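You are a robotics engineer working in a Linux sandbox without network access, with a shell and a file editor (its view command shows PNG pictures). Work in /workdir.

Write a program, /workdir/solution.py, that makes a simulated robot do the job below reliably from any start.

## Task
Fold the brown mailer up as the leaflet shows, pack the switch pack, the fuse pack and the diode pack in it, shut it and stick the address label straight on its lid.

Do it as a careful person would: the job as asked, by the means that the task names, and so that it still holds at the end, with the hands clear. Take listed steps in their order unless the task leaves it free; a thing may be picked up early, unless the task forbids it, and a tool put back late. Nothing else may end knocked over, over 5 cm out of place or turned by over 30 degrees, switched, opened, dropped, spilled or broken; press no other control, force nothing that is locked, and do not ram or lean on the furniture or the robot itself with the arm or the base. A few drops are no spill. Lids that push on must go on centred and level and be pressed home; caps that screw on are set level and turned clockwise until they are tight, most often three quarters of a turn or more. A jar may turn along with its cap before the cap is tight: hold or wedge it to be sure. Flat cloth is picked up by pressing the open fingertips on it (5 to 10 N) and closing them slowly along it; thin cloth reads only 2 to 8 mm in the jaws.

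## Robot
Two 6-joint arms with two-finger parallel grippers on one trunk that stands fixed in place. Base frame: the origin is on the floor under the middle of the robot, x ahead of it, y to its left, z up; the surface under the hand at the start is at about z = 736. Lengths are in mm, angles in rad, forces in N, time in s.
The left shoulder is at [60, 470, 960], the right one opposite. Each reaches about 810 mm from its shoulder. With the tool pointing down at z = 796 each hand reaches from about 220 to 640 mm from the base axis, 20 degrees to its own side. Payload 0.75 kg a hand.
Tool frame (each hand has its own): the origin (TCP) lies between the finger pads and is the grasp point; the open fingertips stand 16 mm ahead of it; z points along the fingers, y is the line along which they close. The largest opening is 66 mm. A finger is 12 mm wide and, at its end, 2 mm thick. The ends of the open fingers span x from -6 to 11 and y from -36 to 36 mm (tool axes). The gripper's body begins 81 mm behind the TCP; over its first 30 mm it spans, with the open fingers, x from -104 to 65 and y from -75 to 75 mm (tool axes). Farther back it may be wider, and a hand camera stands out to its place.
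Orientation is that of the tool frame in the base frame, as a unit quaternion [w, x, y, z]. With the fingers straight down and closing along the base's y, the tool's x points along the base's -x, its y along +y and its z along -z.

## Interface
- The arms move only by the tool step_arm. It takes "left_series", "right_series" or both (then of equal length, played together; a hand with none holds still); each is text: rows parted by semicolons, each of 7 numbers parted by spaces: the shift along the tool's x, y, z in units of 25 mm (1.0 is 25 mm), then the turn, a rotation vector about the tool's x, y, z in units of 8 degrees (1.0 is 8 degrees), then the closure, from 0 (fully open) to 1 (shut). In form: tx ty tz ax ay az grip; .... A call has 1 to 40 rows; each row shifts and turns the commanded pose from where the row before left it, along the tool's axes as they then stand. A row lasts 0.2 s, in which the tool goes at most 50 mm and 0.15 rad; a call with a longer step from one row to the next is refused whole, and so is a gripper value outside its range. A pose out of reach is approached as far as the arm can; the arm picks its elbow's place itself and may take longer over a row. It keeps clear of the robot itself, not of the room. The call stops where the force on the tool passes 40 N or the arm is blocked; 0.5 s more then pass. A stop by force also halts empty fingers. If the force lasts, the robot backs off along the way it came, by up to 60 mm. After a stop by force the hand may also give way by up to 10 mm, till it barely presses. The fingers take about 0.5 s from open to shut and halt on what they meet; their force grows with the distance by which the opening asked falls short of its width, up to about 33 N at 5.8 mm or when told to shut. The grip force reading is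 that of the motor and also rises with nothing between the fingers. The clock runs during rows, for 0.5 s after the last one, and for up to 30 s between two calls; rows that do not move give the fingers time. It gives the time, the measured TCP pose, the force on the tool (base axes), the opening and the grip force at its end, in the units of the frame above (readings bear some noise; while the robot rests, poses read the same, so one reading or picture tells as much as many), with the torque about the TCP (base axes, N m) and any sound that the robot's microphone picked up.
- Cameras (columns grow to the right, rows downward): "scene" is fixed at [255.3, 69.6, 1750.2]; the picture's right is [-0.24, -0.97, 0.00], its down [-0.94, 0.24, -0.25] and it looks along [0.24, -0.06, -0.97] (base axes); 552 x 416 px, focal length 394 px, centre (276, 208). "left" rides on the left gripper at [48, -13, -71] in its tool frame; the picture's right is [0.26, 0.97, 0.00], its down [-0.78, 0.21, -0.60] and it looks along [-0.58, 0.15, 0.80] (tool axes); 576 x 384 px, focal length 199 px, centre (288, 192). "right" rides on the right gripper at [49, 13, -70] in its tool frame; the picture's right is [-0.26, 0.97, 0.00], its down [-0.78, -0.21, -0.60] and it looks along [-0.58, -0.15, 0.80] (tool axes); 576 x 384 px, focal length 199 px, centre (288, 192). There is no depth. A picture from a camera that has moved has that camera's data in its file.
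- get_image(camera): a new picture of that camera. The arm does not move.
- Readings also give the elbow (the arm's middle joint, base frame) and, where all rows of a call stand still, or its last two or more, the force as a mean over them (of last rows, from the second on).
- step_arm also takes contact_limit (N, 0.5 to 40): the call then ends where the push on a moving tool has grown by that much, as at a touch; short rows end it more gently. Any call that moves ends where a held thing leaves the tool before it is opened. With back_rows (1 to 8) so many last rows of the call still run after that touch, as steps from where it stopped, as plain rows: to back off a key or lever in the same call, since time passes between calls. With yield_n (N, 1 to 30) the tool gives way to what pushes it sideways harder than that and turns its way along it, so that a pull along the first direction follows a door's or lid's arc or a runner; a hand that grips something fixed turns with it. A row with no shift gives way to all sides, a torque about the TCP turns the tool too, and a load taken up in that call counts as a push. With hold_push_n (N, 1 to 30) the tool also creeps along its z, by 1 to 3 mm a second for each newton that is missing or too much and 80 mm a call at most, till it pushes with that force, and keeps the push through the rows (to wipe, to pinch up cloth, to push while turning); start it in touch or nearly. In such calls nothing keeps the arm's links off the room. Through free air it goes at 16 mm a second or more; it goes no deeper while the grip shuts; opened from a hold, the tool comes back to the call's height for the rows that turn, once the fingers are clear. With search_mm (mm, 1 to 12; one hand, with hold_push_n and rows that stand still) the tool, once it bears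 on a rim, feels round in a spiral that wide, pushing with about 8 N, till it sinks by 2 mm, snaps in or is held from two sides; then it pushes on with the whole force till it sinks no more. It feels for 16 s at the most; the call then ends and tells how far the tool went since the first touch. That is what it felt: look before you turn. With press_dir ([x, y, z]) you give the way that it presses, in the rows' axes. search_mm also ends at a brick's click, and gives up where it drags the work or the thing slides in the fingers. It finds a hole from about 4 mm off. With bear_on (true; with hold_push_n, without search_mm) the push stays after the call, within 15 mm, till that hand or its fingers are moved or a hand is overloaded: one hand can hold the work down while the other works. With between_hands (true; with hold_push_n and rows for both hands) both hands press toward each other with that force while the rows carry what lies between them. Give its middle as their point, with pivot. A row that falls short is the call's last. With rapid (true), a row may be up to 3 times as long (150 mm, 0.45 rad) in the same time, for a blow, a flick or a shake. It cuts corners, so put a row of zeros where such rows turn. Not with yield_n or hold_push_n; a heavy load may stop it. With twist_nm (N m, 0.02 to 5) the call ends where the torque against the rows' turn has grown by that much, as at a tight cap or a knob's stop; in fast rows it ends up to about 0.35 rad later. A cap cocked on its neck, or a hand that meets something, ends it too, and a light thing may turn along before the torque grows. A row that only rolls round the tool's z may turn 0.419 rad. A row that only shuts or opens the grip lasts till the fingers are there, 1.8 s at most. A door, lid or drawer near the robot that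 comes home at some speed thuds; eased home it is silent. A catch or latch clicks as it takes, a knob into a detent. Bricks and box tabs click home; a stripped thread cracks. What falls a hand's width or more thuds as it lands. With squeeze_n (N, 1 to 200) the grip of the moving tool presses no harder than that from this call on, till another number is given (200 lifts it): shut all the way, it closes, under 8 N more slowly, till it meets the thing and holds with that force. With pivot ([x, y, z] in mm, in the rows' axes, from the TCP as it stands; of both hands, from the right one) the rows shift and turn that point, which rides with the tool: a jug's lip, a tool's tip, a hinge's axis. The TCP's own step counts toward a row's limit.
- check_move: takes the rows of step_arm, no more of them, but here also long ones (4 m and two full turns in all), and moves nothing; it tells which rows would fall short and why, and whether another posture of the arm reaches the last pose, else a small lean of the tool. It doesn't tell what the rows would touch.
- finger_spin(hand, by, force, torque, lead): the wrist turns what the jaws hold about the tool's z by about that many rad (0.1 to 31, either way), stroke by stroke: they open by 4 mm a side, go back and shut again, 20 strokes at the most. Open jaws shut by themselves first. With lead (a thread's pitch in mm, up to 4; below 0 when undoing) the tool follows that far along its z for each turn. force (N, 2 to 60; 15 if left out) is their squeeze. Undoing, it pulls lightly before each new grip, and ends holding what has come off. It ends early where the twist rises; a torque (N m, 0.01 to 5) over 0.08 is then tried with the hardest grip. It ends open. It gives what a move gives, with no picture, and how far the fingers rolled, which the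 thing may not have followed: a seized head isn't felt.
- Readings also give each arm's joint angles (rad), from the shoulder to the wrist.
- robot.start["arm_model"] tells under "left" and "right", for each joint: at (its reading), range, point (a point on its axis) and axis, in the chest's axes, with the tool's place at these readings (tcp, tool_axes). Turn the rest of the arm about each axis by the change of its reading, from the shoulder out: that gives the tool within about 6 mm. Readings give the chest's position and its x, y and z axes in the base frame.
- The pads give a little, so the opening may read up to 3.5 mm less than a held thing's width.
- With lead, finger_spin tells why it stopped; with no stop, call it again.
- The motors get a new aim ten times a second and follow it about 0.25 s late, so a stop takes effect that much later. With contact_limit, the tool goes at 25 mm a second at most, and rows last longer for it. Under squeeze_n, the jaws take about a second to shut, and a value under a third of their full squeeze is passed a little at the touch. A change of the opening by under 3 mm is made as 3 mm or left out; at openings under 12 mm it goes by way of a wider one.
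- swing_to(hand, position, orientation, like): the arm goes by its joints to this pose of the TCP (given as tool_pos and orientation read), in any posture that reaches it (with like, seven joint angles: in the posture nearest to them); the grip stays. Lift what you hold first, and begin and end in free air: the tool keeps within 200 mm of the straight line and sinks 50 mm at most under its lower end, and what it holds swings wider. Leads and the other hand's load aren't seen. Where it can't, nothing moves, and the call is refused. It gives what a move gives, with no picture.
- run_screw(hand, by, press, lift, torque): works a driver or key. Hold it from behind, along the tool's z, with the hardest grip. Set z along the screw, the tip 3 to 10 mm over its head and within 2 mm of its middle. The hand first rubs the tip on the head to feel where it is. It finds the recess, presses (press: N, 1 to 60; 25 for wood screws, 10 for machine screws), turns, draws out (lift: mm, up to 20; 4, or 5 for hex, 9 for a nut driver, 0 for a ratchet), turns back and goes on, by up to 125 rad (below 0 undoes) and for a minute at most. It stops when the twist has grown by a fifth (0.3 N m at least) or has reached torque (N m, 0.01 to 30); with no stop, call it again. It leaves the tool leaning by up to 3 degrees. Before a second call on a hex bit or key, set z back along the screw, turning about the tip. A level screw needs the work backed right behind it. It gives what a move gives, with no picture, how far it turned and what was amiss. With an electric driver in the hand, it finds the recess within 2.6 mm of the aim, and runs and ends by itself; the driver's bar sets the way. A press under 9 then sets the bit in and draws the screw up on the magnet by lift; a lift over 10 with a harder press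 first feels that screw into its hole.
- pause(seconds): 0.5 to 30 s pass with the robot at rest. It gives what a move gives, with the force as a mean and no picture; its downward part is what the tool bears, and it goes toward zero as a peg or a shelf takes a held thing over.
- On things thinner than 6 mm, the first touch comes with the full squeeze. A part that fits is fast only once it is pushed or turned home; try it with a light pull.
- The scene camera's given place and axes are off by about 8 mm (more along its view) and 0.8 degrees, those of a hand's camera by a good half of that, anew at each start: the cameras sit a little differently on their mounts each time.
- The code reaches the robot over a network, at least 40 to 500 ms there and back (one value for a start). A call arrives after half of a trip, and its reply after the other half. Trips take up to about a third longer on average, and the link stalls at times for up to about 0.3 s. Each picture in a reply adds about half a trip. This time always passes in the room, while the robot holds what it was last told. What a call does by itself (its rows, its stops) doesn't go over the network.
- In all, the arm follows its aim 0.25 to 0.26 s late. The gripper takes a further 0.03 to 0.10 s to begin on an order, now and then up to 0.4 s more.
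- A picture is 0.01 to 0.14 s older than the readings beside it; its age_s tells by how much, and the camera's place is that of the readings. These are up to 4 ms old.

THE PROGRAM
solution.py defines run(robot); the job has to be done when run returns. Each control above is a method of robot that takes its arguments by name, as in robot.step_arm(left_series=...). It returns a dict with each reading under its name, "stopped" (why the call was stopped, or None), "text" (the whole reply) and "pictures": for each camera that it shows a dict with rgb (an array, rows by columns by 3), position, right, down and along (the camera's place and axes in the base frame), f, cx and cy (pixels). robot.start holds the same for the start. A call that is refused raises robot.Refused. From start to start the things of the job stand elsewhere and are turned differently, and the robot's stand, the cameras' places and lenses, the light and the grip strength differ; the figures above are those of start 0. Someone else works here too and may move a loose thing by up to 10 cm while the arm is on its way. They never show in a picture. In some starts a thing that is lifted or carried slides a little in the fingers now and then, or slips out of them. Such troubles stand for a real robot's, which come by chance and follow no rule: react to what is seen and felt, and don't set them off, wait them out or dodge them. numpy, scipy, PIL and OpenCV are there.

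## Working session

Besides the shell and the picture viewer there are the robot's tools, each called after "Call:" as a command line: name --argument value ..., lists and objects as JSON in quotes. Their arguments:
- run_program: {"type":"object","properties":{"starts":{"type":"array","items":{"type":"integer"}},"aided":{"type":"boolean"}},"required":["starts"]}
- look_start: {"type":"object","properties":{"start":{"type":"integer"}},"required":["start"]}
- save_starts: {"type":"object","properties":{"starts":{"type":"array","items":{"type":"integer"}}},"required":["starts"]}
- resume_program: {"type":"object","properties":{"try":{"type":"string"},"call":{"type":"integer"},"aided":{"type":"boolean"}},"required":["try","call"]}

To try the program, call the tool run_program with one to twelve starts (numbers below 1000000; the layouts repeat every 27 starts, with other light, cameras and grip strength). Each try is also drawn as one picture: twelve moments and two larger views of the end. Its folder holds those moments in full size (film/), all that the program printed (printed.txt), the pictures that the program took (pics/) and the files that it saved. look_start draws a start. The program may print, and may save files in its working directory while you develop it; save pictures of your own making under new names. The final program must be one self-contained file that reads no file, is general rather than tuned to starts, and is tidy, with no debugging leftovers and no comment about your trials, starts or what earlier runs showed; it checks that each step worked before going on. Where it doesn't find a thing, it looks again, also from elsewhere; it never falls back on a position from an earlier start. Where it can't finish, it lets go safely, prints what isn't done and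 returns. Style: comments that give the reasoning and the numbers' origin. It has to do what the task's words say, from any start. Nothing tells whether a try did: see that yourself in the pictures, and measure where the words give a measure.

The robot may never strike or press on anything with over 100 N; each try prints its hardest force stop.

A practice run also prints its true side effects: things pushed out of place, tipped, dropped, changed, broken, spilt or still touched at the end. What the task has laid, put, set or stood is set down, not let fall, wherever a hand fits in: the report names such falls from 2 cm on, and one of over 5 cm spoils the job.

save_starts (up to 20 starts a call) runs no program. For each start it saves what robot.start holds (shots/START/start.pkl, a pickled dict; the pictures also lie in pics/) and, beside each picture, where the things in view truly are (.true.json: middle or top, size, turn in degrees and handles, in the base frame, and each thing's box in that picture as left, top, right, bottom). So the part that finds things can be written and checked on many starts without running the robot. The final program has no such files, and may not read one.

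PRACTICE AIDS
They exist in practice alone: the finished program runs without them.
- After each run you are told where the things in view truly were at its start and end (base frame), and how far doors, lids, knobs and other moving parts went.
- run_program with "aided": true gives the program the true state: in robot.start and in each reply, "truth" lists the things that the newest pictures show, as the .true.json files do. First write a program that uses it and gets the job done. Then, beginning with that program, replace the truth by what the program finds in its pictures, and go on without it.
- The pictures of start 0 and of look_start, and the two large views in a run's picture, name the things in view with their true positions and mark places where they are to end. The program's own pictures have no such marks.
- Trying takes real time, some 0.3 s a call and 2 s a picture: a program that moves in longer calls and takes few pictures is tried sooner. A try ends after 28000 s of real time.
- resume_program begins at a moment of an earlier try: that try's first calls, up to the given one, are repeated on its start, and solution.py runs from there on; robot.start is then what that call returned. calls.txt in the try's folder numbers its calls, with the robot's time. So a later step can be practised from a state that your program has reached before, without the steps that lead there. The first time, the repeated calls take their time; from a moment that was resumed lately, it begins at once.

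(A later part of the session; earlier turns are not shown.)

```bash
cd /workdir
cp -r src src_ctx6; python3 - <<'E'
import re
s=open('src/55_strokes.py').read()
a=s.index('def pressing('); b=s.index('def flap_length')
s=s[:a]+'''def pressing(shape, spots, also_clear_of=(), force=16.0):
    """The shut fingertips come down on one of these spots (in the mailer's frame)."""
    def keys_for(shape, ways):
        on = Key(touching(ways.axes, 1, 0, ways.spot, -Z), 0, shape, speed=12, push=-force * Z)
        return [backed_off(on, 20, 25), backed_off(on, 0, 6), on]

    ways = all_ways(spots, ALL_ROUND[::2], (43, 54, 68), (90, 135, 180, 225, 270))
    return Stroke(shape, ways, keys_for, also_clear_of)


'''+s[b:]
s=s.replace("        middle = keys[len(keys) // 2]\n","").replace("[middle._replace(shape=s)","[keys[2]._replace(shape=s)")
s=s.replace('''    """The ways in which keys_for(shape, ways) leaves the hand clear of table and mailer."""''','''    """The ways in which keys_for(shape, ways) leaves the hand clear of table and mailer.
    The first two keys are free of the card; the third touches it or takes hold."""''')
a=s.index('def prying('); b=s.index('def sweeping')
s=s[:a]+'''def astride(name, spots, skews, pitches=(0,), finger=-1):
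    """Ways in which the hand points at a flat panel's hinge from outside, with a finger toward each face.
    The upper (1) or the lower (-1) finger does the work.  follow is how far the hand is pitched up about the hinge."""
    outward = PANELS[name].outward
    ways = all_ways(spots, heading(outward) + np.array(skews), [0], (90, 270), follows=pitches)
    return ways._replace(finger=finger * np.sign(ways.axes[:, 2, 1]), cost=3 + 3 * ways.axes[:, :3, 2] @ outward)


def on_the_way(shape, goals, step=18.0):
    """The shapes from this one through each of the goals, no more than a step apart in the sum of their angles."""
    shapes = [shape]
    for goal in goals:
        start = shapes[-1]
        count = int(sum(abs(angle - start.angles[n]) for n, angle in goal.items()) / step) + 1
        shapes += [start.bent({n: start.angles[n] + (angle - start.angles[n]) * k / count for n, angle in goal.items()})
                   for k in range(1, count + 1)]
    return shapes


def raising(shape, name, along, goal):
    """Raise a flap that lies flat, at one of these places along its cut edge.

    No finger gets under card on a table.  But a steep finger that stands on the table and presses
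    its pad against the cut edge carries it up by friction, as long as it goes on pressing."""
    panel = PANELS[name]

    def keys_for(shape, ways):
        axes = turn(hinge_axis(name), ways.follow) @ ways.axes

        def key(bent, point, **more):
            return Key(touching(axes, ways.finger, OPEN, point, -Z), OPEN, bent, (name,), **more)

        foot = apply(shape.frame[name], ways.spot) * LEVEL + 0.6 * Z
        near = key(shape, foot + 5 * (panel.outward + Z))
        arc = [key(bent, apply(bent.frame[name], ways.spot), speed=40, push=-8 * rotate(bent.frame[name], panel.outward))
               for bent in on_the_way(shape, [goal])[1:]]
        return [backed_off(near, 20, 15), near, key(shape, foot + 4 * panel.outward, speed=12, push=-4 * Z),
                key(shape, foot, speed=8, push=-4 * Z - 8 * panel.outward, wait=0.4), *arc, backed_off(arc[-1], 25, 10)]

    ways = astride(name, spots_on(name, flap_length(name), along, 0.6), (-30, -15, 0, 15, 30), (58, 70, 82))
    return Stroke(shape, ways._replace(cost=3 * ways.cost + (ways.follow < 60)), keys_for)


def under_edge(shape, name, ways, axes, face, gap=OPEN):
    """The tool pose in which a finger bears on a flap's underside with its tip at the way's spot; or, while
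    the finger's face (given as a direction toward the tip) leans over the flap, with that face on the flap's edge."""
    panel, frame = PANELS[name], shape.frame[name]
    overlap = flap_length(name) - (ways.spot - panel.hinge) @ panel.outward
    face = rotate(inverse(frame), face)
    lean = np.maximum(np.arctan2(-face[:, 2], -face @ panel.outward), 0)[:, None]
    point = ways.spot + overlap[:, None] * ((1 - np.cos(lean)) * panel.outward - np.sin(lean) * Z)
    return touching(axes, ways.finger, gap, apply(frame, point), frame[:3, 2])


def rolling(shape, name, spots, goals):
    """Roll a raised flap over through these goals with the pad of the outer finger, and let it spring back."""
    def keys_for(shape, ways):
        axes = turn(hinge_axis(name), ways.follow) @ ways.axes
        arc = [Key(under_edge(bent, name, ways, axes, axes[:, :3, 2]), OPEN, bent, (name,))
               for bent in on_the_way(shape, goals, 24)]
        near = arc[0]._replace(tool=shift(9 * PANELS[name].outward + 3 * Z) @ arc[0].tool)
        return [backed_off(near), near, *arc[1:], arc[-3], backed_off(arc[-4], 25, 10)]

    return Stroke(shape, astride(name, spots, (-30, -15, 0, 15, 30), (58, 70, 82)), keys_for)


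def doubling(shape, name, base, spots, skews, goals, dwell):
    """Fold a flap over until it lies on the base panel, from the side of the fold: one finger pushes it round
    through these goals, the other comes to lie behind the base, and the hand shuts on the two."""
    def keys_for(shape, ways):
        shapes = on_the_way(shape, goals, 22)
        frame = shapes[-1].frame[base]
        axes, across = frame @ ways.axes, frame[:3, 2]
        back = axes[:, :3, 2] - FINGER_TAPER * across
        arc = []
        for bent in shapes:
            height = apply(inverse(frame) @ bent.frame[name], ways.spot[0])[2]
            left = shapes[-1].slope(name) - bent.slope(name)
            gap = min(height + 0.2 * left, OPEN) if left < 100 else OPEN
            arc.append(Key(under_edge(bent, name, ways, axes, back, gap), gap, bent, carried_by(base) if left < 50 else (name,),
                           speed=30 if left < 100 else 60))
        near = arc[0]._replace(tool=shift(-9 * across) @ arc[0].tool)
        return [backed_off(near), near, *arc[1:], arc[-1]._replace(gap=0.0, wait=dwell), arc[-3], arc[-5],
                backed_off(arc[-5], 30, 5)]

    return Stroke(shape, astride(name, spots, skews, finger=1), keys_for, fingers=BOTH)


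'''+s[b:]
s=s.replace("def pinching(shape, name, spots, angles=(), dwell=0.0):","def pinching(shape, name, spots, angles=(), dwell=0.0, also_clear_of=(), push=NO_PUSH):")
s=s.replace("key(stops[0], wait=1.0)]","key(stops[0], wait=1.0, push=push)]")
s=s.replace("""    ways = all_ways(spots, heading(panel.outward) + np.arange(-50, 51, 12.5), [0], (90, 270))
    return Stroke(shape, ways._replace(cost=3 + 3 * ways.axes[:, :3, 2] @ panel.outward), keys_for, fingers=BOTH)""","""    return Stroke(shape, astride(name, spots, np.arange(-50, 51, 12.5)), keys_for, also_clear_of, BOTH)""")
open('src/55_strokes.py','w').write(s)

s=open('src/30_kinematics.py').read()
s=s.replace("TIP = np.array([np.mean(TIP_X), 0.0, TIP_Z])\n","TIP = np.array([np.mean(TIP_X), 0.0, TIP_Z])\nFINGER_TAPER = 0.38  # how much thicker a finger gets per mm from its tip\n")
open('src/30_kinematics.py','w').write(s)

s=open('src/65_handling.py').read()
a=s.index('    def press('); b=s.index('    def lift_off')
s=s[:a]+'''    def reach_in(self, *parts):
        """The first two keys of a stroke are free of the card, so the aim can be corrected there."""
        for k, within in enumerate((4.0, 2.0)):
            self.rig.move(*[self.path(part, [self.keys(part)[k]]).wait() for part in parts])
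            self.rig.settle(*[part.arm for part in parts], within=within)

    def take_hold(self, *parts):
        self.reach_in(*parts)
        self.rig.move(*[self.path(part, [self.keys(part)[2]]) for part in parts])

'''+s[b:]
a=s.index('    def lift_off('); b=s.index('    def slide')
s=s[:a]+'''    def lift_off(self, *arms, gap=None):
        """Take the load off where the hands are, open them if a gap is given, and draw them back."""
        self.rig.move(*[Path(arm).through([arm.joints()], push=NO_PUSH).wait(gap=gap).wait(0.6 if gap else 0).by(8 * Z, 40)
                        .line(shift(25 * Z) @ arm.tool() @ shift(-20 * Z)) for arm in arms])

'''+s[b:]
s=s.replace("        self.press(parts, DRAGGING_FORCE)\n","        self.take_hold(*parts)\n").replace("HOLDING_FORCE, DRAGGING_FORCE = 16.0, 10.0","DRAGGING_FORCE = 10.0")
s=s.replace("pressing(shape, lying_spots(shape))]","pressing(shape, lying_spots(shape), force=DRAGGING_FORCE)]").replace("pressing(shape, [(0, 25, CARD)])","pressing(shape, [(0, 25, CARD)], force=DRAGGING_FORCE)")
s=s.replace("self.reach_in(part, keys)","self.reach_in(part)")
a=s.index('    def reach_in(self, part, keys)'); b=s.index('    def recover')
s=s[:a]+s[b:]
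a=s.index('    def perform')
s=s[:a]+'''    def perform(self, parts):
        """Make the first part's stroke while the other hand, if it has a part, holds the mailer."""
        worker, *holders = parts
        self.take_hold(*holders)
        self.reach_in(worker)
        self.rig.move(self.path(worker, self.keys(worker)[2:]))
        for holder in holders:
            self.lift_off(holder.arm, gap=holder.stroke.keys[0].gap)
'''
open('src/65_handling.py','w').write(s)

s=open('src/70_folding.py').read()
a=s.index('def out_of_line'); b=s.index('def lift_lid')
s=s[:a]+'''def out_of_line(across, limit):
    """A push that is far to one side of the hold spins the blank or twists it up."""
    return lambda a, b: ((a - b) @ across / limit) ** 4


def raise_front_wall(shape):
    return Task([raising(shape, 'front wall', (-65, -25, 25, 65), {'front wall': 64}),
                 pressing(shape, on_card((25, 65, 105), (0, 30)))], out_of_line(X, 45))


def raise_tuck(shape):
    """The lid's hinge gives by some degrees too, and springs back."""
    return Task([raising(shape, 'tuck', (-30, 0, 30), {'lid': 8, 'tuck': 52}),
                 pressing(shape, on_card((10, 45), (0, 30, 85)))], out_of_line(X, 45))


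'''+s[b:]
s=s.replace("], out_of_line)","], out_of_line(X, 90))").replace("                out_of_line)","                out_of_line(X, 90))")
a=s.index('def pry_front'); b=s.index('def crease_front')
s=s[:a]+s[b:]+'''

def holding_front(shape, side, *also_clear_of):
    """A pinch on the front wall, away from the side that is worked on."""
    spots = [(-SIDES[side] * x, -94, MID) for x in (28, 45, 62)]
    return pinching(shape, 'front wall', spots, also_clear_of=also_clear_of, push=-8 * Z)


def fold_ear(shape, side, end):
    name = f'{side} {end} ear'
    return Task([doubling(shape, name, f'{end} wall', spots_on(name, 28, (-10, 0, 10)), range(-90, 91, 10), [{name: 172}], 1.6),
                 holding_front(shape, side)])


def side_angles(side, outer, top, inner):
    return {f'{side} outer wall': outer, f'{side} wall top': top, f'{side} inner wall': inner}


def raise_side(shape, side):
    return Task([raising(shape, f'{side} inner wall', (-30, -15, 0, 15, 30), side_angles(side, 0, 15, 58)),
                 holding_front(shape, side)], lambda a, b: ((a[..., 1] + 51) / 50) ** 2)


def roll_side(shape, side):
    name = f'{side} inner wall'
    goals = side_angles(side, 90, 15, 35), side_angles(side, 90, 60, 60)
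    return Task([rolling(shape, name, spots_on(name, 44, (-25, -12, 0, 12, 25)), goals), holding_front(shape, side)])


def lock_side(shape, side):
    name = f'{side} inner wall'
    goals = side_angles(side, 90, 32, 36), side_angles(side, 90, 90, 90)
    return Task([doubling(shape, name, f'{side} outer wall', spots_on(name, 42, (-25, -12, 0, 12, 25)), range(-40, 41, 10), goals, 1.6),
                 holding_front(shape, side)])
'''
open('src/70_folding.py','w').write(s)
s=open('dev/aid.py').read()
s=s.replace("(t,how,out,done)","(t,tog,out,done)").replace("int(how=='pry')","tog").replace("getattr(b,how)(parts);","b.perform(parts);")
open('dev/aid.py','w').write(s)
E
cat dev/x_back.py dev/mock.py; sed -n 55,72p src/30_kinematics.py
```

```text
STEPS=[(pry_front_wall,'pry',{'front wall':22},lambda A:A['front wall']>16),
 (lambda s:crease_front_wall(s,143),'perform',{'front wall':85},lambda A:A['front wall']>70),
 (pry_tuck,'pry',{'tuck':22},lambda A:A['tuck']>13 or A['back wall']>20),
 (lift_lid,'perform',{'back wall':42},lambda A:A['back wall']>25),
 (lambda s:crease_back_wall(s,147),'perform',{'back wall':85},lambda A:A['back wall']>70)]
def main(robot):
    fine('perform',8)
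    steps(begin(robot,Handler),STEPS)
"""dry run of solution.py from a saved state, without physics or pictures: python3 dev/mock.py [state]"""
import sys,os,gzip,pickle; sys.path.insert(0,'/workdir')
os.makedirs('/tmp/mock',exist_ok=True); os.chdir('/tmp/mock')
import solution as S, numpy as np
f=sys.argv[1] if len(sys.argv)>1 else open('/workdir/dev/resume.txt').read().split()[0]
st=pickle.load(gzip.open(f'/workdir/runs/{f}.gz' if '/' in f else f'/workdir/mock/{f}.gz'))
d='/tmp/mock/'+f.replace('/','_'); os.makedirs(d,exist_ok=True); os.chdir(d)
os.environ['STATE']=f
class R:
    start=st['arms'][0]['reply']; Refused=KeyError
def move(self,*paths,**k):
    for p in paths:
        if p.rows:
            for r in p.rows: p.arm.command(r)
    S.SPY.t+=.2*max([len(p.rows) for p in paths],default=0)+1; S.SPY.n+=1
S.Rig.move=move; S.Rig.settle=lambda *a,**k:None; S.Rig.pause=lambda *a:None; S.Arm.joints=lambda s:s.q
S.Bench.look=lambda s,*a,**k:None; S.MOCK=True; S.save=lambda *a:None
_perf=S.Handler.perform; _pry=S.Handler.pry
def after(f):
    def g(b,parts,*a,**k):
        keys=b.keys(parts[0]); A=dict(b.mailer.angles); r=f(b,parts,*a,**k)
        if b.mailer.angles==A:
            b.mailer=b.mailer.bent(S.OUT[0])
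        return r
    return g
S.Handler.perform=after(_perf); S.Handler.pry=after(_pry)
try: S.run(R)
except SystemExit: pass
print(open('log.txt').read(),end='')

def hand_balls(gap):
    """Balls (x, y, z, radius in the tool frame) that fill the hand at this opening."""
    balls = []
    for back in (3, 8, 15, 24, 36, 52, 70):  # each finger is a wedge that widens from its tip
        r = min(1 + 0.21 * back, 14)
        balls += [(x, side * (gap / 2 + 0.95 * r), TIP_Z - back, r) for side in (-1, 1)
                  for x in (TIP_X[0] - 0.4 * back + r, TIP_X[1] + 0.24 * back - r)]
    balls += [(x, y, -90, 15) for x in (-10, 10) for y in (-63, 63)]  # the ends of the fingers' rail
    balls += [(0, y, -95, 24) for y in (-36, 36)]
    balls += [(52, 0, -84, 19), (-80, 0, -112, 32)]  # the two cameras
    balls += [(-4, 0, -112, 38), (0, 0, -158, 36), (0, 0, -HAND, 42)]  # motors and wrist
    return np.array(balls, float)


# The fingers' tips, middles and roots and the hand's body; they suffice for coarse checks.
SPARSE = np.r_[4, 7, 16, 19, 24:39]
```

```bash
cd /workdir && python3 - <<'E'
import sys; sys.path.insert(0,'dev'); from ed import sub
sub('55',"carried_by(base) if left < 50 else (name,),","(name, PANELS[name].parent, base),")
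sub('70',"range(-90, 91, 10)","range(-50, 51, 10)")
sub('dev/mock.py',"; _pry=S.Handler.pry","")
sub('dev/mock.py',"; S.Handler.pry=after(_pry)","")
E
cat > dev/x_back.py <<'E'
STEPS=[(raise_front_wall,0,{'front wall':28},lambda A:A['front wall']>16),
 (lambda s:crease_front_wall(s,146),0,{'front wall':85},lambda A:A['front wall']>60),
 (raise_tuck,0,{'tuck':22},lambda A:A['tuck']>13 or A['back wall']>20),
 (lift_lid,0,{'back wall':42},lambda A:A['back wall']>25),
 (lambda s:crease_back_wall(s,150),0,{'back wall':85},lambda A:A['back wall']>60)]
for d in SIDES:
    STEPS+=[(lambda s,d=d,e=e:fold_ear(s,d,e),0,{f'{d} {e} ear':90},lambda A,n=f'{d} {e} ear':A[n]>78) for e in ('back','front')]
    sl=lambda A,d=d:sum(A[n] for n in side_angles(d,0,0,0))
    STEPS+=[(lambda s,d=d:raise_side(s,d),0,side_angles(d,0,3,27),lambda A,sl=sl:sl(A)>18),
      (lambda s,d=d:roll_side(s,d),0,side_angles(d,46,28,30),lambda A,sl=sl:sl(A)>75),
      (lambda s,d=d:lock_side(s,d),0,side_angles(d,90,90,90),lambda A,sl=sl:sl(A)>255)]
def main(robot):
    fine('perform',8)
    steps(begin(robot,Handler),STEPS)
E
time ./go.sh x_back 048_start0/state_52 048_start3/state_52 048_start6/state_52 039_start8/state_52 2>&1 | cut -c1-200
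```

```text
53 123s engage L@[-65,-114,1] az-90 el0 r270 R@[-65,30,3] az60 el43 r180
60 138s step 1 [40]
61 145s engage R@[-55,-94,2] az-78 el0 r270
67 176s step 2 [90, 1472]
68 184s engage R@[-30,271,1] az75 el0 r270 L@[-45,0,3] az-90 el68 r270
75 200s step 3 [84, 140]
80 218s tow R@[55,-94,2] az-90 el0 r270(480.0,-80.0)/-170.0
81 228s engage R@[50,258,0] az90 el40 r90 L@[138,-15,3] az-60 el68 r135
88 251s step 4 [110, 218]
89 261s engage R@[58,174,0] az90 el15 r180 L@[138,-10,3] az-30 el54 r225
96 294s step 5 [0, 35]
96 294s SETBACK 5 there is no place on the table where the arms can do this
98 303s step 5 [0, 35]
98 303s SETBACK 5 there is no place on the table where the arms can do this
real	0m13.745s
user	0m14.436s
sys	0m0.281s
```

```bash
cd /workdir && cat > dev/why.py <<'E'
import sys; sys.path.insert(0,'/workdir'); import lib; from lib import *
import collections
def why(make,pick=0,limit=14):
    got=[]; old=lib.Stroke
    lib.Stroke=lambda shape,ways,keys_for,also=(),fingers=(1,):got.append((shape,ways,keys_for,fingers))
    make(); lib.Stroke=old; shape,ways,kf,fingers=got[pick]; worst=[(9,)]*len(ways.cost)
    for k,key in enumerate(kf(shape,ways)):
        hand=hand_balls(key.gap); balls=moved_balls(key.tool,hand); tips=fingertip(np.outer(fingers,ways.finger),key.gap)
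        wanted=np.clip(0.15*norm(hand[:,:3]-tips[:,:,None]).min(0),0,12)
        for n in [n for n in NAMES if n not in key.touching]+['table']:
            g=(balls[...,2] if n=='table' else key.shape.distance(balls[...,:3],[n]))-hand[:,3]; r=(g+1)/(wanted+1)
            worst=[min(w,(r[i].min(),k,n,int(r[i].argmin()),g[i,r[i].argmin()])) for i,w in enumerate(worst)]
    for i in sorted(range(len(worst)),key=lambda i:-worst[i][0])[:limit]:
        w=worst[i]; print(ways.spot[i].round(),'head',round(heading(-ways.axes[i,:3,2])),'f',ways.finger[i],ways.follow[i],'room %.2f key %d %s ball %d gap %.0f'%w)
E
python3 - <<'E'
import sys; sys.path.insert(0,'dev'); from why import *
s=Mailer(angles={'front wall':85,'back wall':85,'tuck':22})
why(lambda:fold_ear(s,'right','back'),limit=8);why(lambda:fold_ear(s,'right','front'),limit=8)
E
```

```text
[108.  93.   0.] head 20 f 1.0 0 room -0.22 key 10 right wing ball 20 gap -3
[108.  93.   0.] head 30 f 1.0 0 room -0.41 key 10 right wing ball 16 gap -4
[108.  83.   0.] head 30 f 1.0 0 room -0.45 key 9 right wing ball 35 gap -7
[108.  83.   0.] head 20 f 1.0 0 room -0.84 key 9 right wing ball 35 gap -12
[108.  93.   0.] head 10 f 1.0 0 room -0.96 key 5 right inner wall ball 34 gap -14
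[108.  73.   0.] head 20 f 1.0 0 room -1.03 key 8 right inner wall ball 34 gap -14
[108.  73.   0.] head 30 f 1.0 0 room -1.17 key 9 right wing ball 35 gap -16
[108.  93.   0.] head 40 f 1.0 0 room -1.20 key 9 right wing ball 36 gap -17
[108. -93.   0.] head -50 f -1.0 0 room 3.13 key 7 right wing ball 30 gap 40
[108. -93.   0.] head -40 f -1.0 0 room 3.12 key 7 right wing ball 28 gap 40
[108. -93.   0.] head -50 f 1.0 0 room 3.11 key 7 right wing ball 31 gap 39
[108. -83.   0.] head -50 f -1.0 0 room 3.00 key 7 right wing ball 30 gap 38
[108. -83.   0.] head -50 f 1.0 0 room 2.98 key 7 right wing ball 31 gap 38
[108. -73.   0.] head -50 f -1.0 0 room 2.89 key 7 right wing ball 28 gap 37
[108. -83.   0.] head -40 f -1.0 0 room 2.74 key 8 right inner wall ball 34 gap 35
[108. -73.   0.] head -50 f 1.0 0 room 2.32 key 2 table ball 35 gap 29
```

```bash
cd /workdir && python3 - <<'E'
import sys; sys.path.insert(0,'dev'); from ed import sub
sub('70',"""    return Task([doubling(shape, name, f'{end} wall', spots_on(name, 28, (-10, 0, 10)), range(-50, 51, 10), [{name: 172}], 1.6),
                 holding_front(shape, side)])""","""    spots = [PANELS[name].outline[0].tolist() + [0]]
    ways = all_ways(np.sign(spots) * [(121, 76, 0), (121, 92, 0)], ALL_ROUND, (25, 36, 50, 65), ALL_ROUND[::3], follows=(0.2, 0.45, 0.7))
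    return Task([sweeping(shape, name, ways, {name: 166}, dwell=3, back_to=0.45), holding_front(shape, side)])""")
E
time ./go.sh x_back 048_start0/state_52 048_start3/state_52 048_start6/state_52 039_start8/state_52 2>&1 | cut -c1-200 | tail -12; cat go.sh; sed -n '/step 5/,$p' /tmp/mock/048_start0_state_52/log.txt | head -40
```

```text
109 333s step 6 [8, 35]
114 354s tow L@[55,-94,2] az-78 el0 r90(480.0,-80.0)/-170.0
119 375s tow R@[55,-94,2] az-90 el0 r270(420.0,-120.0)/-60.0
120 381s engage R@[121,-92,0] az-60 el36 r45 L@[-45,-94,2] az-115 el0 r90
127 403s step 7 [128, 36]
128 406s engage R@[215,-30,1] az-0 el0 r90 L@[-45,-94,2] az-115 el0 r90
135 424s step 8 [25, 36]
136 431s engage R@[197,-25,0] az-0 el0 r270 L@[-28,-94,2] az-128 el0 r270
143 450s step 9 [0, 32]
143 450s SETBACK 9 there is no place on the table where the arms can do this
145 460s step 9 [0, 32]
145 460s SETBACK 9 there is no place on the table where the arms can do this
#!/bin/bash
# go.sh tail state : build and dry-run
cd /workdir; [ -n "$2" ] && echo "${@:2}" > dev/resume.txt; python3 build.py dev/aid.py dev/$1.py && python3 dev/mock.py | tail -${N:-14} | cut -c1-200
101 303s step 5 [11, 35]
102 312s engage R@[121,92,0] az45 el36 r90 L@[-45,-94,2] az-65 el0 r270
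109 333s step 6 [8, 35]
114 354s tow L@[55,-94,2] az-78 el0 r90(480.0,-80.0)/-170.0
119 375s tow R@[55,-94,2] az-90 el0 r270(420.0,-120.0)/-60.0
120 381s engage R@[121,-92,0] az-60 el36 r45 L@[-45,-94,2] az-115 el0 r90
127 403s step 7 [128, 36]
128 406s engage R@[215,-30,1] az-0 el0 r90 L@[-45,-94,2] az-115 el0 r90
135 424s step 8 [25, 36]
136 431s engage R@[197,-25,0] az-0 el0 r270 L@[-28,-94,2] az-128 el0 r270
143 450s step 9 [0, 32]
143 450s SETBACK 9 there is no place on the table where the arms can do this
145 460s step 9 [0, 32]
145 460s SETBACK 9 there is no place on the table where the arms can do this
real	0m25.380s
user	0m26.789s
sys	0m0.285s
```

```bash
cd /workdir && python3 - <<'E'
import sys; sys.path.insert(0,'dev'); from why import *
s=Mailer(angles={'front wall':85,'back wall':85,'tuck':22})
why(lambda:lock_side(s.bent({'right back ear':90,'right front ear':90,**side_angles('right',46,28,30)}),'right'),limit=4)
for end,sy in(('back',1),('front',-1)):
  name=f'right {end} ear'
  for spot in (122,66),(122,76),(121,92),(114,98):
    ways=all_ways([(spot[0],sy*spot[1],0)], ALL_ROUND, (25, 36, 50, 65,80,90), ALL_ROUND[::3], follows=(0,.2,.45,.7,.9))
    w=sweeping(s,name,ways,{name:166},back_to=.45).ways
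    print(end,spot,dict(collections.Counter(zip(np.degrees(np.arcsin(-w.axes[:,2,2])).round().astype(int).tolist(),w.follow.tolist()))))
E
```

```text
[195.   0.   0.] head -30 f -1.0 0 room -0.30 key 11 right front ear ball 6 gap -2
[195.   0.   0.] head -20 f -1.0 0 room -0.30 key 11 right front ear ball 6 gap -2
[195.   0.   0.] head -10 f -1.0 0 room -0.30 key 11 right front ear ball 6 gap -2
[195.   0.   0.] head -30 f 1.0 0 room -0.31 key 11 right front ear ball 5 gap -2
back (122, 66) {}
back (122, 76) {(50, 0.9): 1}
back (121, 92) {(25, 0.2): 2, (50, 0.7): 1, (25, 0.45): 2, (36, 0.7): 3, (36, 0.45): 1, (50, 0.9): 1, (25, 0.7): 2, (36, 0.9): 7}
back (114, 98) {(25, 0.2): 2, (36, 0.2): 1, (36, 0.7): 7, (36, 0.9): 5, (36, 0.45): 1, (50, 0.7): 1, (25, 0.45): 2, (25, 0.7): 1}
front (122, 66) {(36, 0.7): 1}
front (122, 76) {(36, 0.9): 1, (36, 0.7): 1}
front (121, 92) {(25, 0.9): 1, (36, 0.9): 1, (25, 0.7): 1, (36, 0.7): 1, (36, 0.45): 1}
front (114, 98) {(25, 0.9): 3, (36, 0.9): 2, (50, 0.9): 1, (25, 0.7): 2, (36, 0.7): 1, (25, 0.45): 1, (36, 0.45): 1, (25, 0.2): 1, (36, 0.2): 1}
```

```bash
cd /workdir && python3 - <<'E'
import sys; sys.path.insert(0,'dev'); from ed import sub
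sub('55',"""    lead = np.clip(8 * dot(axes[..., :3, 0], toward), -1, 1)
    return placed(axes, fingertip(finger, gap) + np.multiply.outer(lead, X) * np.ptp(TIP_X) / 2, point)""","""    lead = np.clip(8 * rotate(inverse(axes), toward), -1, 1)
    return placed(axes, fingertip(finger, gap) + lead * (np.ptp(TIP_X) / 2, 0 if gap else 1.5, 0), point)""")
sub('55',"""gap, bent, (name, PANELS[name].parent, base),
                           speed""","""gap, bent, sandwich, speed""")
sub('55',"""the hand shuts on the two.\"\"\"
""","""the hand shuts on the two.\"\"\"
    sandwich = [name, PANELS[name].parent, base] + [n for n in NAMES if n.endswith('ear')]

""")
sub('70',"ALL_ROUND[::3], follows=(0.2, 0.45, 0.7)","ALL_ROUND[::3], follows=(0.25, 0.5, 0.75)")
sub('dev/hooks.py',"r{r:.0f}'","r{r:.0f} f{w.follow[p.way]}'")
E
time ./go.sh x_back 048_start0/state_52 048_start3/state_52 048_start6/state_52 039_start8/state_52 >/dev/null; sed -n '/step 5/,$p' /tmp/mock/048_start0_state_52/log.txt | head -40
```

```text
101 306s step 5 [26, 35]
102 317s engage R@[121,92,0] az15 el36 r90 f0.25 L@[-45,-94,2] az-65 el0 r270 f0
109 337s step 6 [19, 35]
114 362s tow L@[55,-94,2] az-78 el0 r270 f0(380.0,-60.0)/100.0
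115 369s engage L@[121,-92,0] az-30 el36 r45 f0.25 R@[-62,-94,2] az-90 el0 r270 f0
122 390s step 7 [128, 36]
123 394s engage L@[215,-30,1] az-0 el0 r270 f58 R@[-62,-94,2] az-90 el0 r270 f0
130 412s step 8 [25, 36]
131 415s engage L@[197,-25,0] az-0 el0 r270 f58 R@[-28,-94,2] az-128 el0 r270 f0
138 434s step 9 [9, 32]
139 437s engage L@[195,-12,0] az-10 el0 r270 f0 R@[-28,-94,2] az-128 el0 r270 f0
146 459s step 10 [26, 29]
147 468s engage R@[-121,92,0] az165 el25 r90 f0.25 L@[28,-94,2] az-78 el0 r90 f0
154 489s step 11 [19, 29]
155 492s engage R@[-121,-92,0] az-165 el25 r45 f0.25 L@[28,-94,2] az-78 el0 r90 f0
162 512s step 12 [128, 30]
163 516s engage R@[-215,-30,1] az180 el0 r90 f70 L@[28,-94,2] az-78 el0 r90 f0
170 533s step 13 [25, 30]
170 533s SETBACK 13 there is no place on the table where the arms can do this
172 540s step 13 [25, 30]
172 540s SETBACK 13 there is no place on the table where the arms can do this
real	0m30.924s
user	0m32.813s
sys	0m0.314s
```

Call:
resume_program --try "048_start0" --call 52 --aided true

```text
start 0: the program crashed; ended at 171 s after 36 calls; force stops 0; side effects: none; picture: runs/054_start0/film.png
truly, at the start (base frame, mm): brown mailer middle [406.0, -111.0, 738.0], turned -129.0 degrees; switch pack middle [404.0, 105.0, 744.0], turned 122.0 degrees; brown mailer inside top [410.0, -113.0, 739.0], turned -129.0 degrees; fuse pack middle [424.0, 185.0, 744.0], turned -158.0 degrees; diode pack middle [598.0, 109.0, 744.0], turned -28.0 degrees; address label middle [674.0, 129.0, 812.0], turned -113.0 degrees; brown mailer right front ear middle [279.0, -139.0, 738.0], turned to -0.0 degrees (shut 90.0, open 0.0); brown mailer front wall middle [342.0, -59.0, 738.0], turned to 0.0 degrees (shut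 90.0, open 0.0); brown mailer right outer wall middle [334.0, -200.0, 738.0], turned to -0.0 degrees (shut 90.0, open 0.0); brown mailer right wall top middle [312.0, -228.0, 738.0], turned to -0.0 degrees (shut 90.0, open 0.0); brown mailer left front ear middle [407.0, 20.0, 738.0], turned to -0.0 degrees (shut 90.0, open 0.0); brown mailer right inner wall middle [291.0, -254.0, 738.0], turned to -0.0 degrees (shut 90.0, open 0.0); brown mailer right back ear middle [405.0, -242.0, 738.0], turned to 0.0 degrees (shut 90.0, open 0.0); brown mailer back wall middle [471.0, -163.0, 738.0], turned to -0.0 degrees (shut 90.0, open 0.0); brown mailer left outer wall middle [479.0, -21.0, 738.0], turned to -0.0 degrees (shut 90.0, open 0.0); brown mailer left wall top middle [501.0, 6.0, 738.0], turned to -0.0 degrees (shut 90.0, open 0.0)
truly, at the end (base frame, mm): brown mailer middle [408.0, -111.0, 738.0], turned -129.0 degrees; switch pack middle [404.0, 105.0, 744.0], turned 122.0 degrees; brown mailer inside top [411.0, -114.0, 739.0], turned -129.0 degrees; fuse pack middle [424.0, 185.0, 744.0], turned -158.0 degrees; diode pack middle [598.0, 109.0, 744.0], turned -28.0 degrees; address label middle [674.0, 129.0, 812.0], turned -113.0 degrees; brown mailer back wall middle [472.0, -164.0, 738.0], turned to 0.0 degrees (shut 90.0, open 0.0); brown mailer left back ear middle [536.0, -84.0, 738.0], turned to 0.0 degrees (shut 90.0, open 0.0); brown mailer left outer wall middle [481.0, -22.0, 738.0], turned to 0.0 degrees (shut 90.0, open 0.0); brown mailer left front ear middle [410.0, 20.0, 738.0], turned to 0.0 degrees (shut 90.0, open 0.0); brown mailer front wall middle [344.0, -59.0, 738.0], turned to 0.0 degrees (shut 90.0, open 0.0); brown mailer lid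 middle [535.0, -216.0, 738.0], turned to -0.0 degrees (shut 90.0, open 0.0); brown mailer right back ear middle [406.0, -242.0, 738.0], turned to 0.0 degrees (shut 90.0, open 0.0); brown mailer left wall top middle [503.0, 5.0, 738.0], turned to -0.0 degrees (shut 90.0, open 0.0); brown mailer right outer wall middle [335.0, -200.0, 738.0], turned to 0.0 degrees (shut 90.0, open 0.0); brown mailer left lid wing middle [595.0, -142.0, 738.0], turned to 0.0 degrees (shut 90.0, open 0.0)
truly, parts that move: brown mailer right front ear turns from 90 (shut) to 0 (open) degrees: -0 at the start, -0 to -0 on the way, -0 at the end; brown mailer front wall turns from 90 (shut) to 0 (open) degrees: 0 at the start, 0 to 0.2 on the way, 0 at the end; brown mailer right outer wall turns from 90 (shut) to 0 (open) degrees: -0 at the start, -0 to -0 on the way, 0 at the end; brown mailer right wall top turns from 90 (shut) to 0 (open) degrees: -0 at the start, -0 to -0 on the way, -0 at the end; brown mailer left front ear turns from 90 (shut) to 0 (open) degrees: -0 at the start, -0 to -0 on the way, 0 at the end; brown mailer right inner wall turns from 90 (shut) to 0 (open) degrees: -0 at the start, -0 to -0 on the way, -0 at the end; brown mailer right back ear turns from 90 (shut) to 0 (open) degrees: 0 at the start, 0 to 0 on the way, 0 at the end; brown mailer back wall turns from 90 (shut) to 0 (open) degrees: -0 at the start, -0 to -0 on the way, 0 at the end
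test
```

```bash
cd /workdir; grep -v "SAVED\|step " runs/054_start0/log.txt | cut -c1-220
```

```text
56 124s look (404.2,-109.4)/-128.9 M[406,-111,738]/-129/0 
56 124s engage L@[-65,-114,1] az-90 el0 r270 f70 R@[-25,30,3] az90 el68 r270 f0
71 146s look (404.9,-109.3)/-129.0 M[407,-111,738]/-129/0 
75 150s engage L@[-65,-114,1] az-90 el0 r270 f70 R@[-25,30,3] az90 el68 r270 f0
88 169s look (405.6,-109.5)/-129.3 M[408,-111,738]/-129/0 
```

```bash
cd /workdir && python3 dev/tr2.py 054_start0 60 69 l; python3 dev/tr2.py 053_start0 198 212 l | tail -7
```

```text
60 [ -65.1 -126.3   39.8] [-65.2 -64.2  62.3] err [ 0.2 -0.   0.4] dq [ 0  0 -1 -2  2  1] s0 [ -5 -14   4] [406, -111] -129.0
61 [ -65.1 -126.3   39.8] [-65.2 -64.2  62.3] err [ 0.2 -0.   0.4] dq [ 0  0 -1 -2  2  1] s0 [ -5 -13   4] [406, -111] -129.0
62 [ -65.1 -126.3   39.8] [-65.2 -64.2  62.3] err [ 0.2 -0.   0.4] dq [ 0  0 -1 -2  2  1] s0 [ -5 -12   3] [406, -111] -129.0
63 [ -65.1 -126.3   39.8] [-65.2 -64.2  62.3] err [-0.1 -0.1  0.4] dq [ 0 -1  0  0  2 -2] s0 [ -6 -13   3] [406, -111] -129.0
64 [ -64.6 -120.3    6.8] [-64.7 -58.1  29.3] err [ 0.4 -0.9  1.2] dq [-2 -3  1  1  5 -3] s0 [ -5 -15   4] [406, -111] -129.0
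65 [ -65.4 -113.4    1. ] [-65.3 -51.4  23.8] err [ -0.4 -25.  -89.9] dq [ -16   74  195   56 -265  -84] s0 [ -6 -25   9] [407, -111] -129.0
66 [-69.7 -96.6  40.1] [-70.1 -34.5  62.8] err [ -4.9  -8.2 -50.9] dq [   1   46   98   27 -142  -38] s0 [ -6 -16   2] [407, -111] -129.0
67 [-66.  -90.5  92.4] [-66.  -28.3 115. ] err [-1.  -2.   1.4] dq [  2 -10  13  -4  -3   3] s0 [ 6 18 -4] [407, -111] -129.0
68 [-66.  -90.5  92.3] [-66.  -28.4 114.9] err [-1.  -2.1  1.3] dq [  2 -10  14  -3  -4   3] s0 [ 5 18 -3] [407, -111] -129.0
204 [ -33.1 -120.5   42.7] [-32.5 -55.9  56.8] err [3.2 3.5 2.7] dq [ -3   9 -26  -2  12   1] s0 [ 0 -2 -7] [440, -107] -130.0
205 [ -33.1 -120.5   42.7] [-32.5 -55.9  56.8] err [3.2 3.5 2.7] dq [ -3   9 -26  -2  12   1] s0 [ 0 -1 -6] [440, -106] -130.0
206 [ -35.  -117.     6.4] [-34.7 -52.3  20.3] err [ 0.2  0.4 -0.1] dq [ 1 -1  3 -4 -6  8] s0 [ -5 -18   4] [440, -106] -130.0
207 [ -34.7 -115.3    0.6] [-35.1 -50.7  14.7] err [0.1 2.  0.2] dq [ 1  3 -6 -1 -3 -5] s0 [ 0 -2  5] [440, -106] -130.0
208 [ -37.1 -108.2    1.1] [-37.3 -43.7  15.6] err [-2.2  6.   0.9] dq [  7  10 -22  -2  -1   6] s0 [ -2 -22   4] [445, -109] -130.0
209 [ -37.3 -107.2    7. ] [-37.5 -42.7  21.4] err [-2.4  6.3 -4.3] dq [  7  22 -27  -2  -5   6] s0 [  5   5 -15] [445, -109] -131.0
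210 [ -33.2 -119.8   43.8] [-33.1 -55.2  57.7] err [1.8 1.7 3.7] dq [ -2   0 -12  -2   8   2] s0 [-1 -2 -7] [444, -109] -130.0
```

```bash
cd /workdir && python3 - <<'E'
import sys; sys.path.insert(0,'dev'); from ed import sub
s=open('src/55_strokes.py').read()
a=s.index("        def key(bent, point, **more):"); b=s.index("    ways = astride(name, spots_on(name, flap_length")
s=s[:a]+'''        def key(bent, out, up=0.0, force=0.0, down=0.0, **more):
            outward = rotate(bent.frame[name], panel.outward)
            point = apply(bent.frame[name], ways.spot) + out * outward
            point[:, 2] = 0.6 + up if bent is shape else point[:, 2]
            return Key(touching(axes, ways.finger, OPEN, point, -Z), OPEN, bent, (name,), push=-force * outward - down * Z, **more)

        # The arm misses its aim by a few mm, so the pad is sent that far into the edge, besides its force.
        near = key(shape, 5, 5)
        arc = [key(bent, -bite - 2, force=8, speed=40) for bent in on_the_way(shape, [goal], 13)[1:]]
        return [backed_off(near, 20, 15), near, key(shape, 4, down=4, speed=12),
                key(shape, -bite, force=8, down=3, speed=10, wait=0.4), key(shape, -bite, force=8, wait=0.2),
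                *arc, backed_off(arc[-1], 25, 10)]

'''+s[b:]
s=s.replace("def raising(shape, name, along, goal):","def raising(shape, name, along, goal, bite=2.0):")
open('src/55_strokes.py','w').write(s)
sub('58',"""rolled by up to 1.6 rad.
    costs[station, way] = stroke.ways.cost[way] + 4 * strain ** 2 + 0.3 * before[:, 3] ** 2""","""rolled by up to 1.6 rad, and an arm that is
    # nearly straight has little say in how hard it pushes.
    costs[station, way] = (stroke.ways.cost[way] + 4 * strain ** 2 + 0.3 * before[:, 3] ** 2
                           + 5 * np.maximum(0.9 - before[:, 2], 0) ** 2)""")
E
./go.sh x_back 048_start0/state_52 048_start3/state_52 048_start6/state_52 039_start8/state_52 | tail -2
```

```text
172 537s step 13 [25, 30]
172 537s SETBACK 13 there is no place on the table where the arms can do this
```

Call:
resume_program --try "048_start0" --call 52 --aided true

```text
start 0: the program crashed; ended at 169 s after 34 calls; force stops 0; side effects: none; picture: runs/055_start0/film.png
truly, at the start (base frame, mm): brown mailer middle [406.0, -111.0, 738.0], turned -129.0 degrees; switch pack middle [404.0, 105.0, 744.0], turned 122.0 degrees; brown mailer inside top [410.0, -113.0, 739.0], turned -129.0 degrees; fuse pack middle [424.0, 185.0, 744.0], turned -158.0 degrees; diode pack middle [598.0, 109.0, 744.0], turned -28.0 degrees; address label middle [674.0, 129.0, 812.0], turned -113.0 degrees; brown mailer right front ear middle [279.0, -139.0, 738.0], turned to -0.0 degrees (shut 90.0, open 0.0); brown mailer front wall middle [342.0, -59.0, 738.0], turned to 0.0 degrees (shut 90.0, open 0.0); brown mailer right outer wall middle [334.0, -200.0, 738.0], turned to -0.0 degrees (shut 90.0, open 0.0); brown mailer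 right wall top middle [312.0, -228.0, 738.0], turned to -0.0 degrees (shut 90.0, open 0.0); brown mailer left front ear middle [407.0, 20.0, 738.0], turned to -0.0 degrees (shut 90.0, open 0.0); brown mailer right inner wall middle [291.0, -254.0, 738.0], turned to -0.0 degrees (shut 90.0, open 0.0); brown mailer right back ear middle [405.0, -242.0, 738.0], turned to 0.0 degrees (shut 90.0, open 0.0); brown mailer back wall middle [471.0, -163.0, 738.0], turned to -0.0 degrees (shut 90.0, open 0.0); brown mailer left outer wall middle [479.0, -21.0, 738.0], turned to -0.0 degrees (shut 90.0, open 0.0); brown mailer left wall top middle [501.0, 6.0, 738.0], turned to -0.0 degrees (shut 90.0, open 0.0)
truly, at the end (base frame, mm): brown mailer middle [412.0, -115.0, 738.0], turned -130.0 degrees; switch pack middle [404.0, 105.0, 744.0], turned 122.0 degrees; brown mailer inside top [415.0, -118.0, 739.0], turned -130.0 degrees; fuse pack middle [424.0, 185.0, 744.0], turned -158.0 degrees; diode pack middle [598.0, 109.0, 744.0], turned -28.0 degrees; address label middle [674.0, 129.0, 812.0], turned -113.0 degrees; brown mailer back wall middle [475.0, -169.0, 738.0], turned to 0.0 degrees (shut 90.0, open 0.0); brown mailer left back ear middle [540.0, -90.0, 738.0], turned to 0.0 degrees (shut 90.0, open 0.0); brown mailer front wall middle [349.0, -62.0, 738.0], turned to 0.0 degrees (shut 90.0, open 0.0); brown mailer left outer wall middle [486.0, -27.0, 738.0], turned to 0.0 degrees (shut 90.0, open 0.0); brown mailer lid middle [537.0, -221.0, 738.0], turned to -0.0 degrees (shut 90.0, open 0.0); brown mailer left front ear middle [416.0, 16.0, 738.0], turned to 0.0 degrees (shut 90.0, open 0.0); brown mailer right back ear middle [408.0, -246.0, 738.0],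 turned to 0.0 degrees (shut 90.0, open 0.0); brown mailer left lid wing middle [599.0, -149.0, 738.0], turned to 0.0 degrees (shut 90.0, open 0.0); brown mailer left wall top middle [509.0, -1.0, 738.0], turned to -0.0 degrees (shut 90.0, open 0.0); brown mailer right outer wall middle [337.0, -203.0, 738.0], turned to 0.0 degrees (shut 90.0, open 0.0)
truly, parts that move: brown mailer right front ear turns from 90 (shut) to 0 (open) degrees: -0 at the start, -0 to -0 on the way, 0 at the end; brown mailer front wall turns from 90 (shut) to 0 (open) degrees: 0 at the start, 0 to 0.7 on the way, 0 at the end; brown mailer right outer wall turns from 90 (shut) to 0 (open) degrees: -0 at the start, -0 to 0.1 on the way, 0 at the end; brown mailer right wall top turns from 90 (shut) to 0 (open) degrees: -0 at the start, -0 to -0 on the way, -0 at the end; brown mailer left front ear turns from 90 (shut) to 0 (open) degrees: -0 at the start, -0 to -0 on the way, 0 at the end; brown mailer right inner wall turns from 90 (shut) to 0 (open) degrees: -0 at the start, -0 to -0 on the way, -0 at the end; brown mailer right back ear turns from 90 (shut) to 0 (open) degrees: 0 at the start, 0 to 0 on the way, 0 at the end; brown mailer back wall turns from 90 (shut) to 0 (open) degrees: -0 at the start, -0 to -0 on the way, 0 at the end
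test
```

```bash
cd /workdir; grep -v "SAVED\|step " runs/055_start0/log.txt | cut -c1-220
```

```text
56 124s look (404.3,-109.4)/-128.9 M[406,-111,738]/-129/0 
56 124s engage L@[-65,-114,1] az-90 el0 r270 f70 R@[-25,30,3] az60 el43 r135 f0
69 144s look (407.9,-111.7)/-130.0 M[410,-114,738]/-130/0 
73 148s engage L@[-25,-114,1] az-90 el0 r270 f70 R@[-25,30,3] az60 el43 r135 f0
86 167s look (409.7,-113.4)/-130.2 M[412,-115,738]/-130/0 
```

```bash
cd /workdir && python3 dev/tr2.py 055_start0 61 66 l; python3 dev/tr2.py 055_start0 79 82 l;  python3 dev/tr2.py 055_start0 61 64 r; grep -n "" runs/055_start0/calls.txt | sed -n '11,12p' | cut -c1-900
```

```text
61 [ -64.1 -125.8   40.6] [-64.3 -63.6  63.1] err [0.8 0.5 1.2] dq [-2  1 -8  2 10 -6] s0 [ -4 -12   4] [406, -111] -129.0
62 [ -64.5 -120.6    4.2] [-64.6 -58.3  26.6] err [ 0.4 -1.2 -1.5] dq [-2  3 -1  1  4 -4] s0 [ -5 -13   6] [406, -111] -129.0
63 [ -66.  -110.1    1.3] [-66.3 -48.1  24. ] err [ -1.2 -23.5 -86.1] dq [ -14   72  184   52 -251  -82] s1 [ -6 -21   6] [409, -113] -130.0
64 [-69.4 -97.5  34. ] [-70.  -35.4  56.7] err [ -4.7 -10.8 -53.4] dq [  -1   44  112   33 -152  -49] s0 [-2 -5 -4] [410, -114] -130.0
65 [-66.2 -88.7  84.3] [-66.2 -26.4 106.2] err [-1.2 -1.9 -3.5] dq [ 1  4  3 -1  4  1] s0 [ 2  6 -6] [410, -114] -130.0
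66 [-66.2 -88.7  84.3] [-66.2 -26.4 106.2] err [-1.2 -1.9 -3.5] dq [ 1  4  3 -1  4  1] s0 [ 1  5 -6] [410, -114] -130.0
79 [ -25.1 -120.2    6.9] [-25.2 -58.   29.3] err [-0.1 -0.8  1.2] dq [ -3  -2  -2   8  11 -10] s0 [ -5 -14   4] [410, -114] -130.0
80 [ -25.  -111.6    1.1] [-25.  -49.4  23.6] err [ -0.  -24.9 -86.3] dq [ -17   56  205   45 -253  -79] s0 [  0 -10   8] [411, -115] -130.0
81 [-30.4 -96.2  34.5] [-31.  -34.1  57.1] err [ -5.7  -9.5 -53. ] dq [   2   37  118   23 -151  -39] s0 [ -6 -18   1] [412, -115] -130.0
82 [-26.7 -88.2  89.3] [-27.  -26.1 111.9] err [-1.9 -1.6  1.9] dq [  0 -10  13   7  -1  -9] s0 [ 8 20 -4] [412, -115] -130.0
61 [-28.   28.4   6.6] [-28.   28.4   6.6] err [ 0.5 -0.1  0.3] dq [ 1 -3  3 -3 -3 -1] s25 [-6  3 11] [406, -111] -129.0
62 [-28.   28.4   6.5] [-28.   28.4   6.5] err [ 0.5 -0.1  0.3] dq [ 1 -4  4 -4 -3  0] s26 [-6  2 11] [406, -111] -129.0
63 [-28.5  30.6   6.4] [-28.5  30.6   6.4] err [0.  2.  0.2] dq [-3 -3  3  0 -6 -1] s26 [-7  3 11] [409, -113] -130.0
64 [-28.6  31.3   6.4] [-28.6  31.3   6.4] err [-0.1  2.8  0.2] dq [-4 -3  4  1 -7 -3] s26 [-5  3 11] [410, -114] -130.0
11:11 21.2 s step_arm
12:12 21.4 s get_image
```

```bash
cd /workdir && python3 - <<'E'
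import sys; sys.path.insert(0,'dev'); from ed import sub
s=open('src/55_strokes.py').read()
a=s.index("        def key(bent, out, up=0.0"); b=s.index("    ways = astride(name, spots_on(name, flap_length")
s=s[:a]+'''        def key(bent, out, up=0.0, force=0.0, down=0.0, **more):
            point = apply(bent.frame[name], ways.spot) + out * panel.outward
            point[:, 2] = up if bent is shape else point[:, 2]
            return Key(touching(axes, ways.finger, OPEN, point, -Z), OPEN, bent, (name,),
                       push=-force * rotate(bent.frame[name], panel.outward) - down * Z, **more)

        # As the joints turn from pushing to lifting, the pad may fall back by some mm.  So it
        # goes on shoving the blank against the other hand's hold until it is well on its way.
        near = key(shape, 5, 6)
        arc = [key(bent, -7, force=10, speed=30) for bent in on_the_way(shape, [goal], 13)[1:]]
        return [backed_off(near, 20, 15), near, key(shape, 4, 0.6, down=4, speed=12, wait=0.2),
                key(shape, -1, 0.6, force=10, down=3, speed=10, wait=0.4), key(shape, -5, 5, force=10, speed=12),
                *arc, backed_off(arc[-1], 25, 10)]

'''+s[b:]
s=s.replace(", bite=2.0):","):").replace("force=16.0):","force=20.0):").replace("speed=12, push=-force * Z)","speed=12, push=-force * Z, wait=0.2)")
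open('src/55_strokes.py','w').write(s)
sub('65',"""        self.reach_in(*parts)
        self.rig.move(*[self.path(part, [self.keys(part)[2]]) for part in parts])
""","""        \"\"\"Go as far as the third key.  The arms are stiff: if a push is to have the force meant,
        it has to be reckoned from the height at which the tip truly came to rest.\"\"\"
        self.reach_in(*parts)
        self.rig.move(*[self.path(part, [self.keys(part)[2]]) for part in parts])
        pushing = [part.arm for part in parts if part.arm.push.any()]
        for arm in pushing:
            arm.trim[:3] = 0
        self.rig.move(*[Path(arm).by(Z * (apply(arm.tool(), TIP) - apply(arm.tool(arm.q), TIP))) for arm in pushing])
""")
sub('65',"""        self.reach_in(worker)
        self.rig.move(self.path(worker, self.keys(worker)[2:]))
""","""        self.take_hold(worker)
        keys = self.keys(worker)
        found = worker.arm.tool(worker.arm.q) @ inverse(keys[2].tool)
        self.rig.move(self.path(worker, [key._replace(tool=found @ key.tool) for key in keys[3:]]))
""")
sub('65',"""        holds = {part.arm: inverse(track[0]) @ self.keys(part)[-1].tool for part in parts}
        self.take_hold(*parts)
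""","""        self.take_hold(*parts)
        holds = {arm: inverse(track[0]) @ arm.tool(arm.q) for arm, _, _ in parts}
""")
E
./go.sh x_back 048_start0/state_52 048_start3/state_52 048_start6/state_52 039_start8/state_52 | tail -2
```

```text
211 585s step 13 [25, 30]
211 585s SETBACK 13 there is no place on the table where the arms can do this
```

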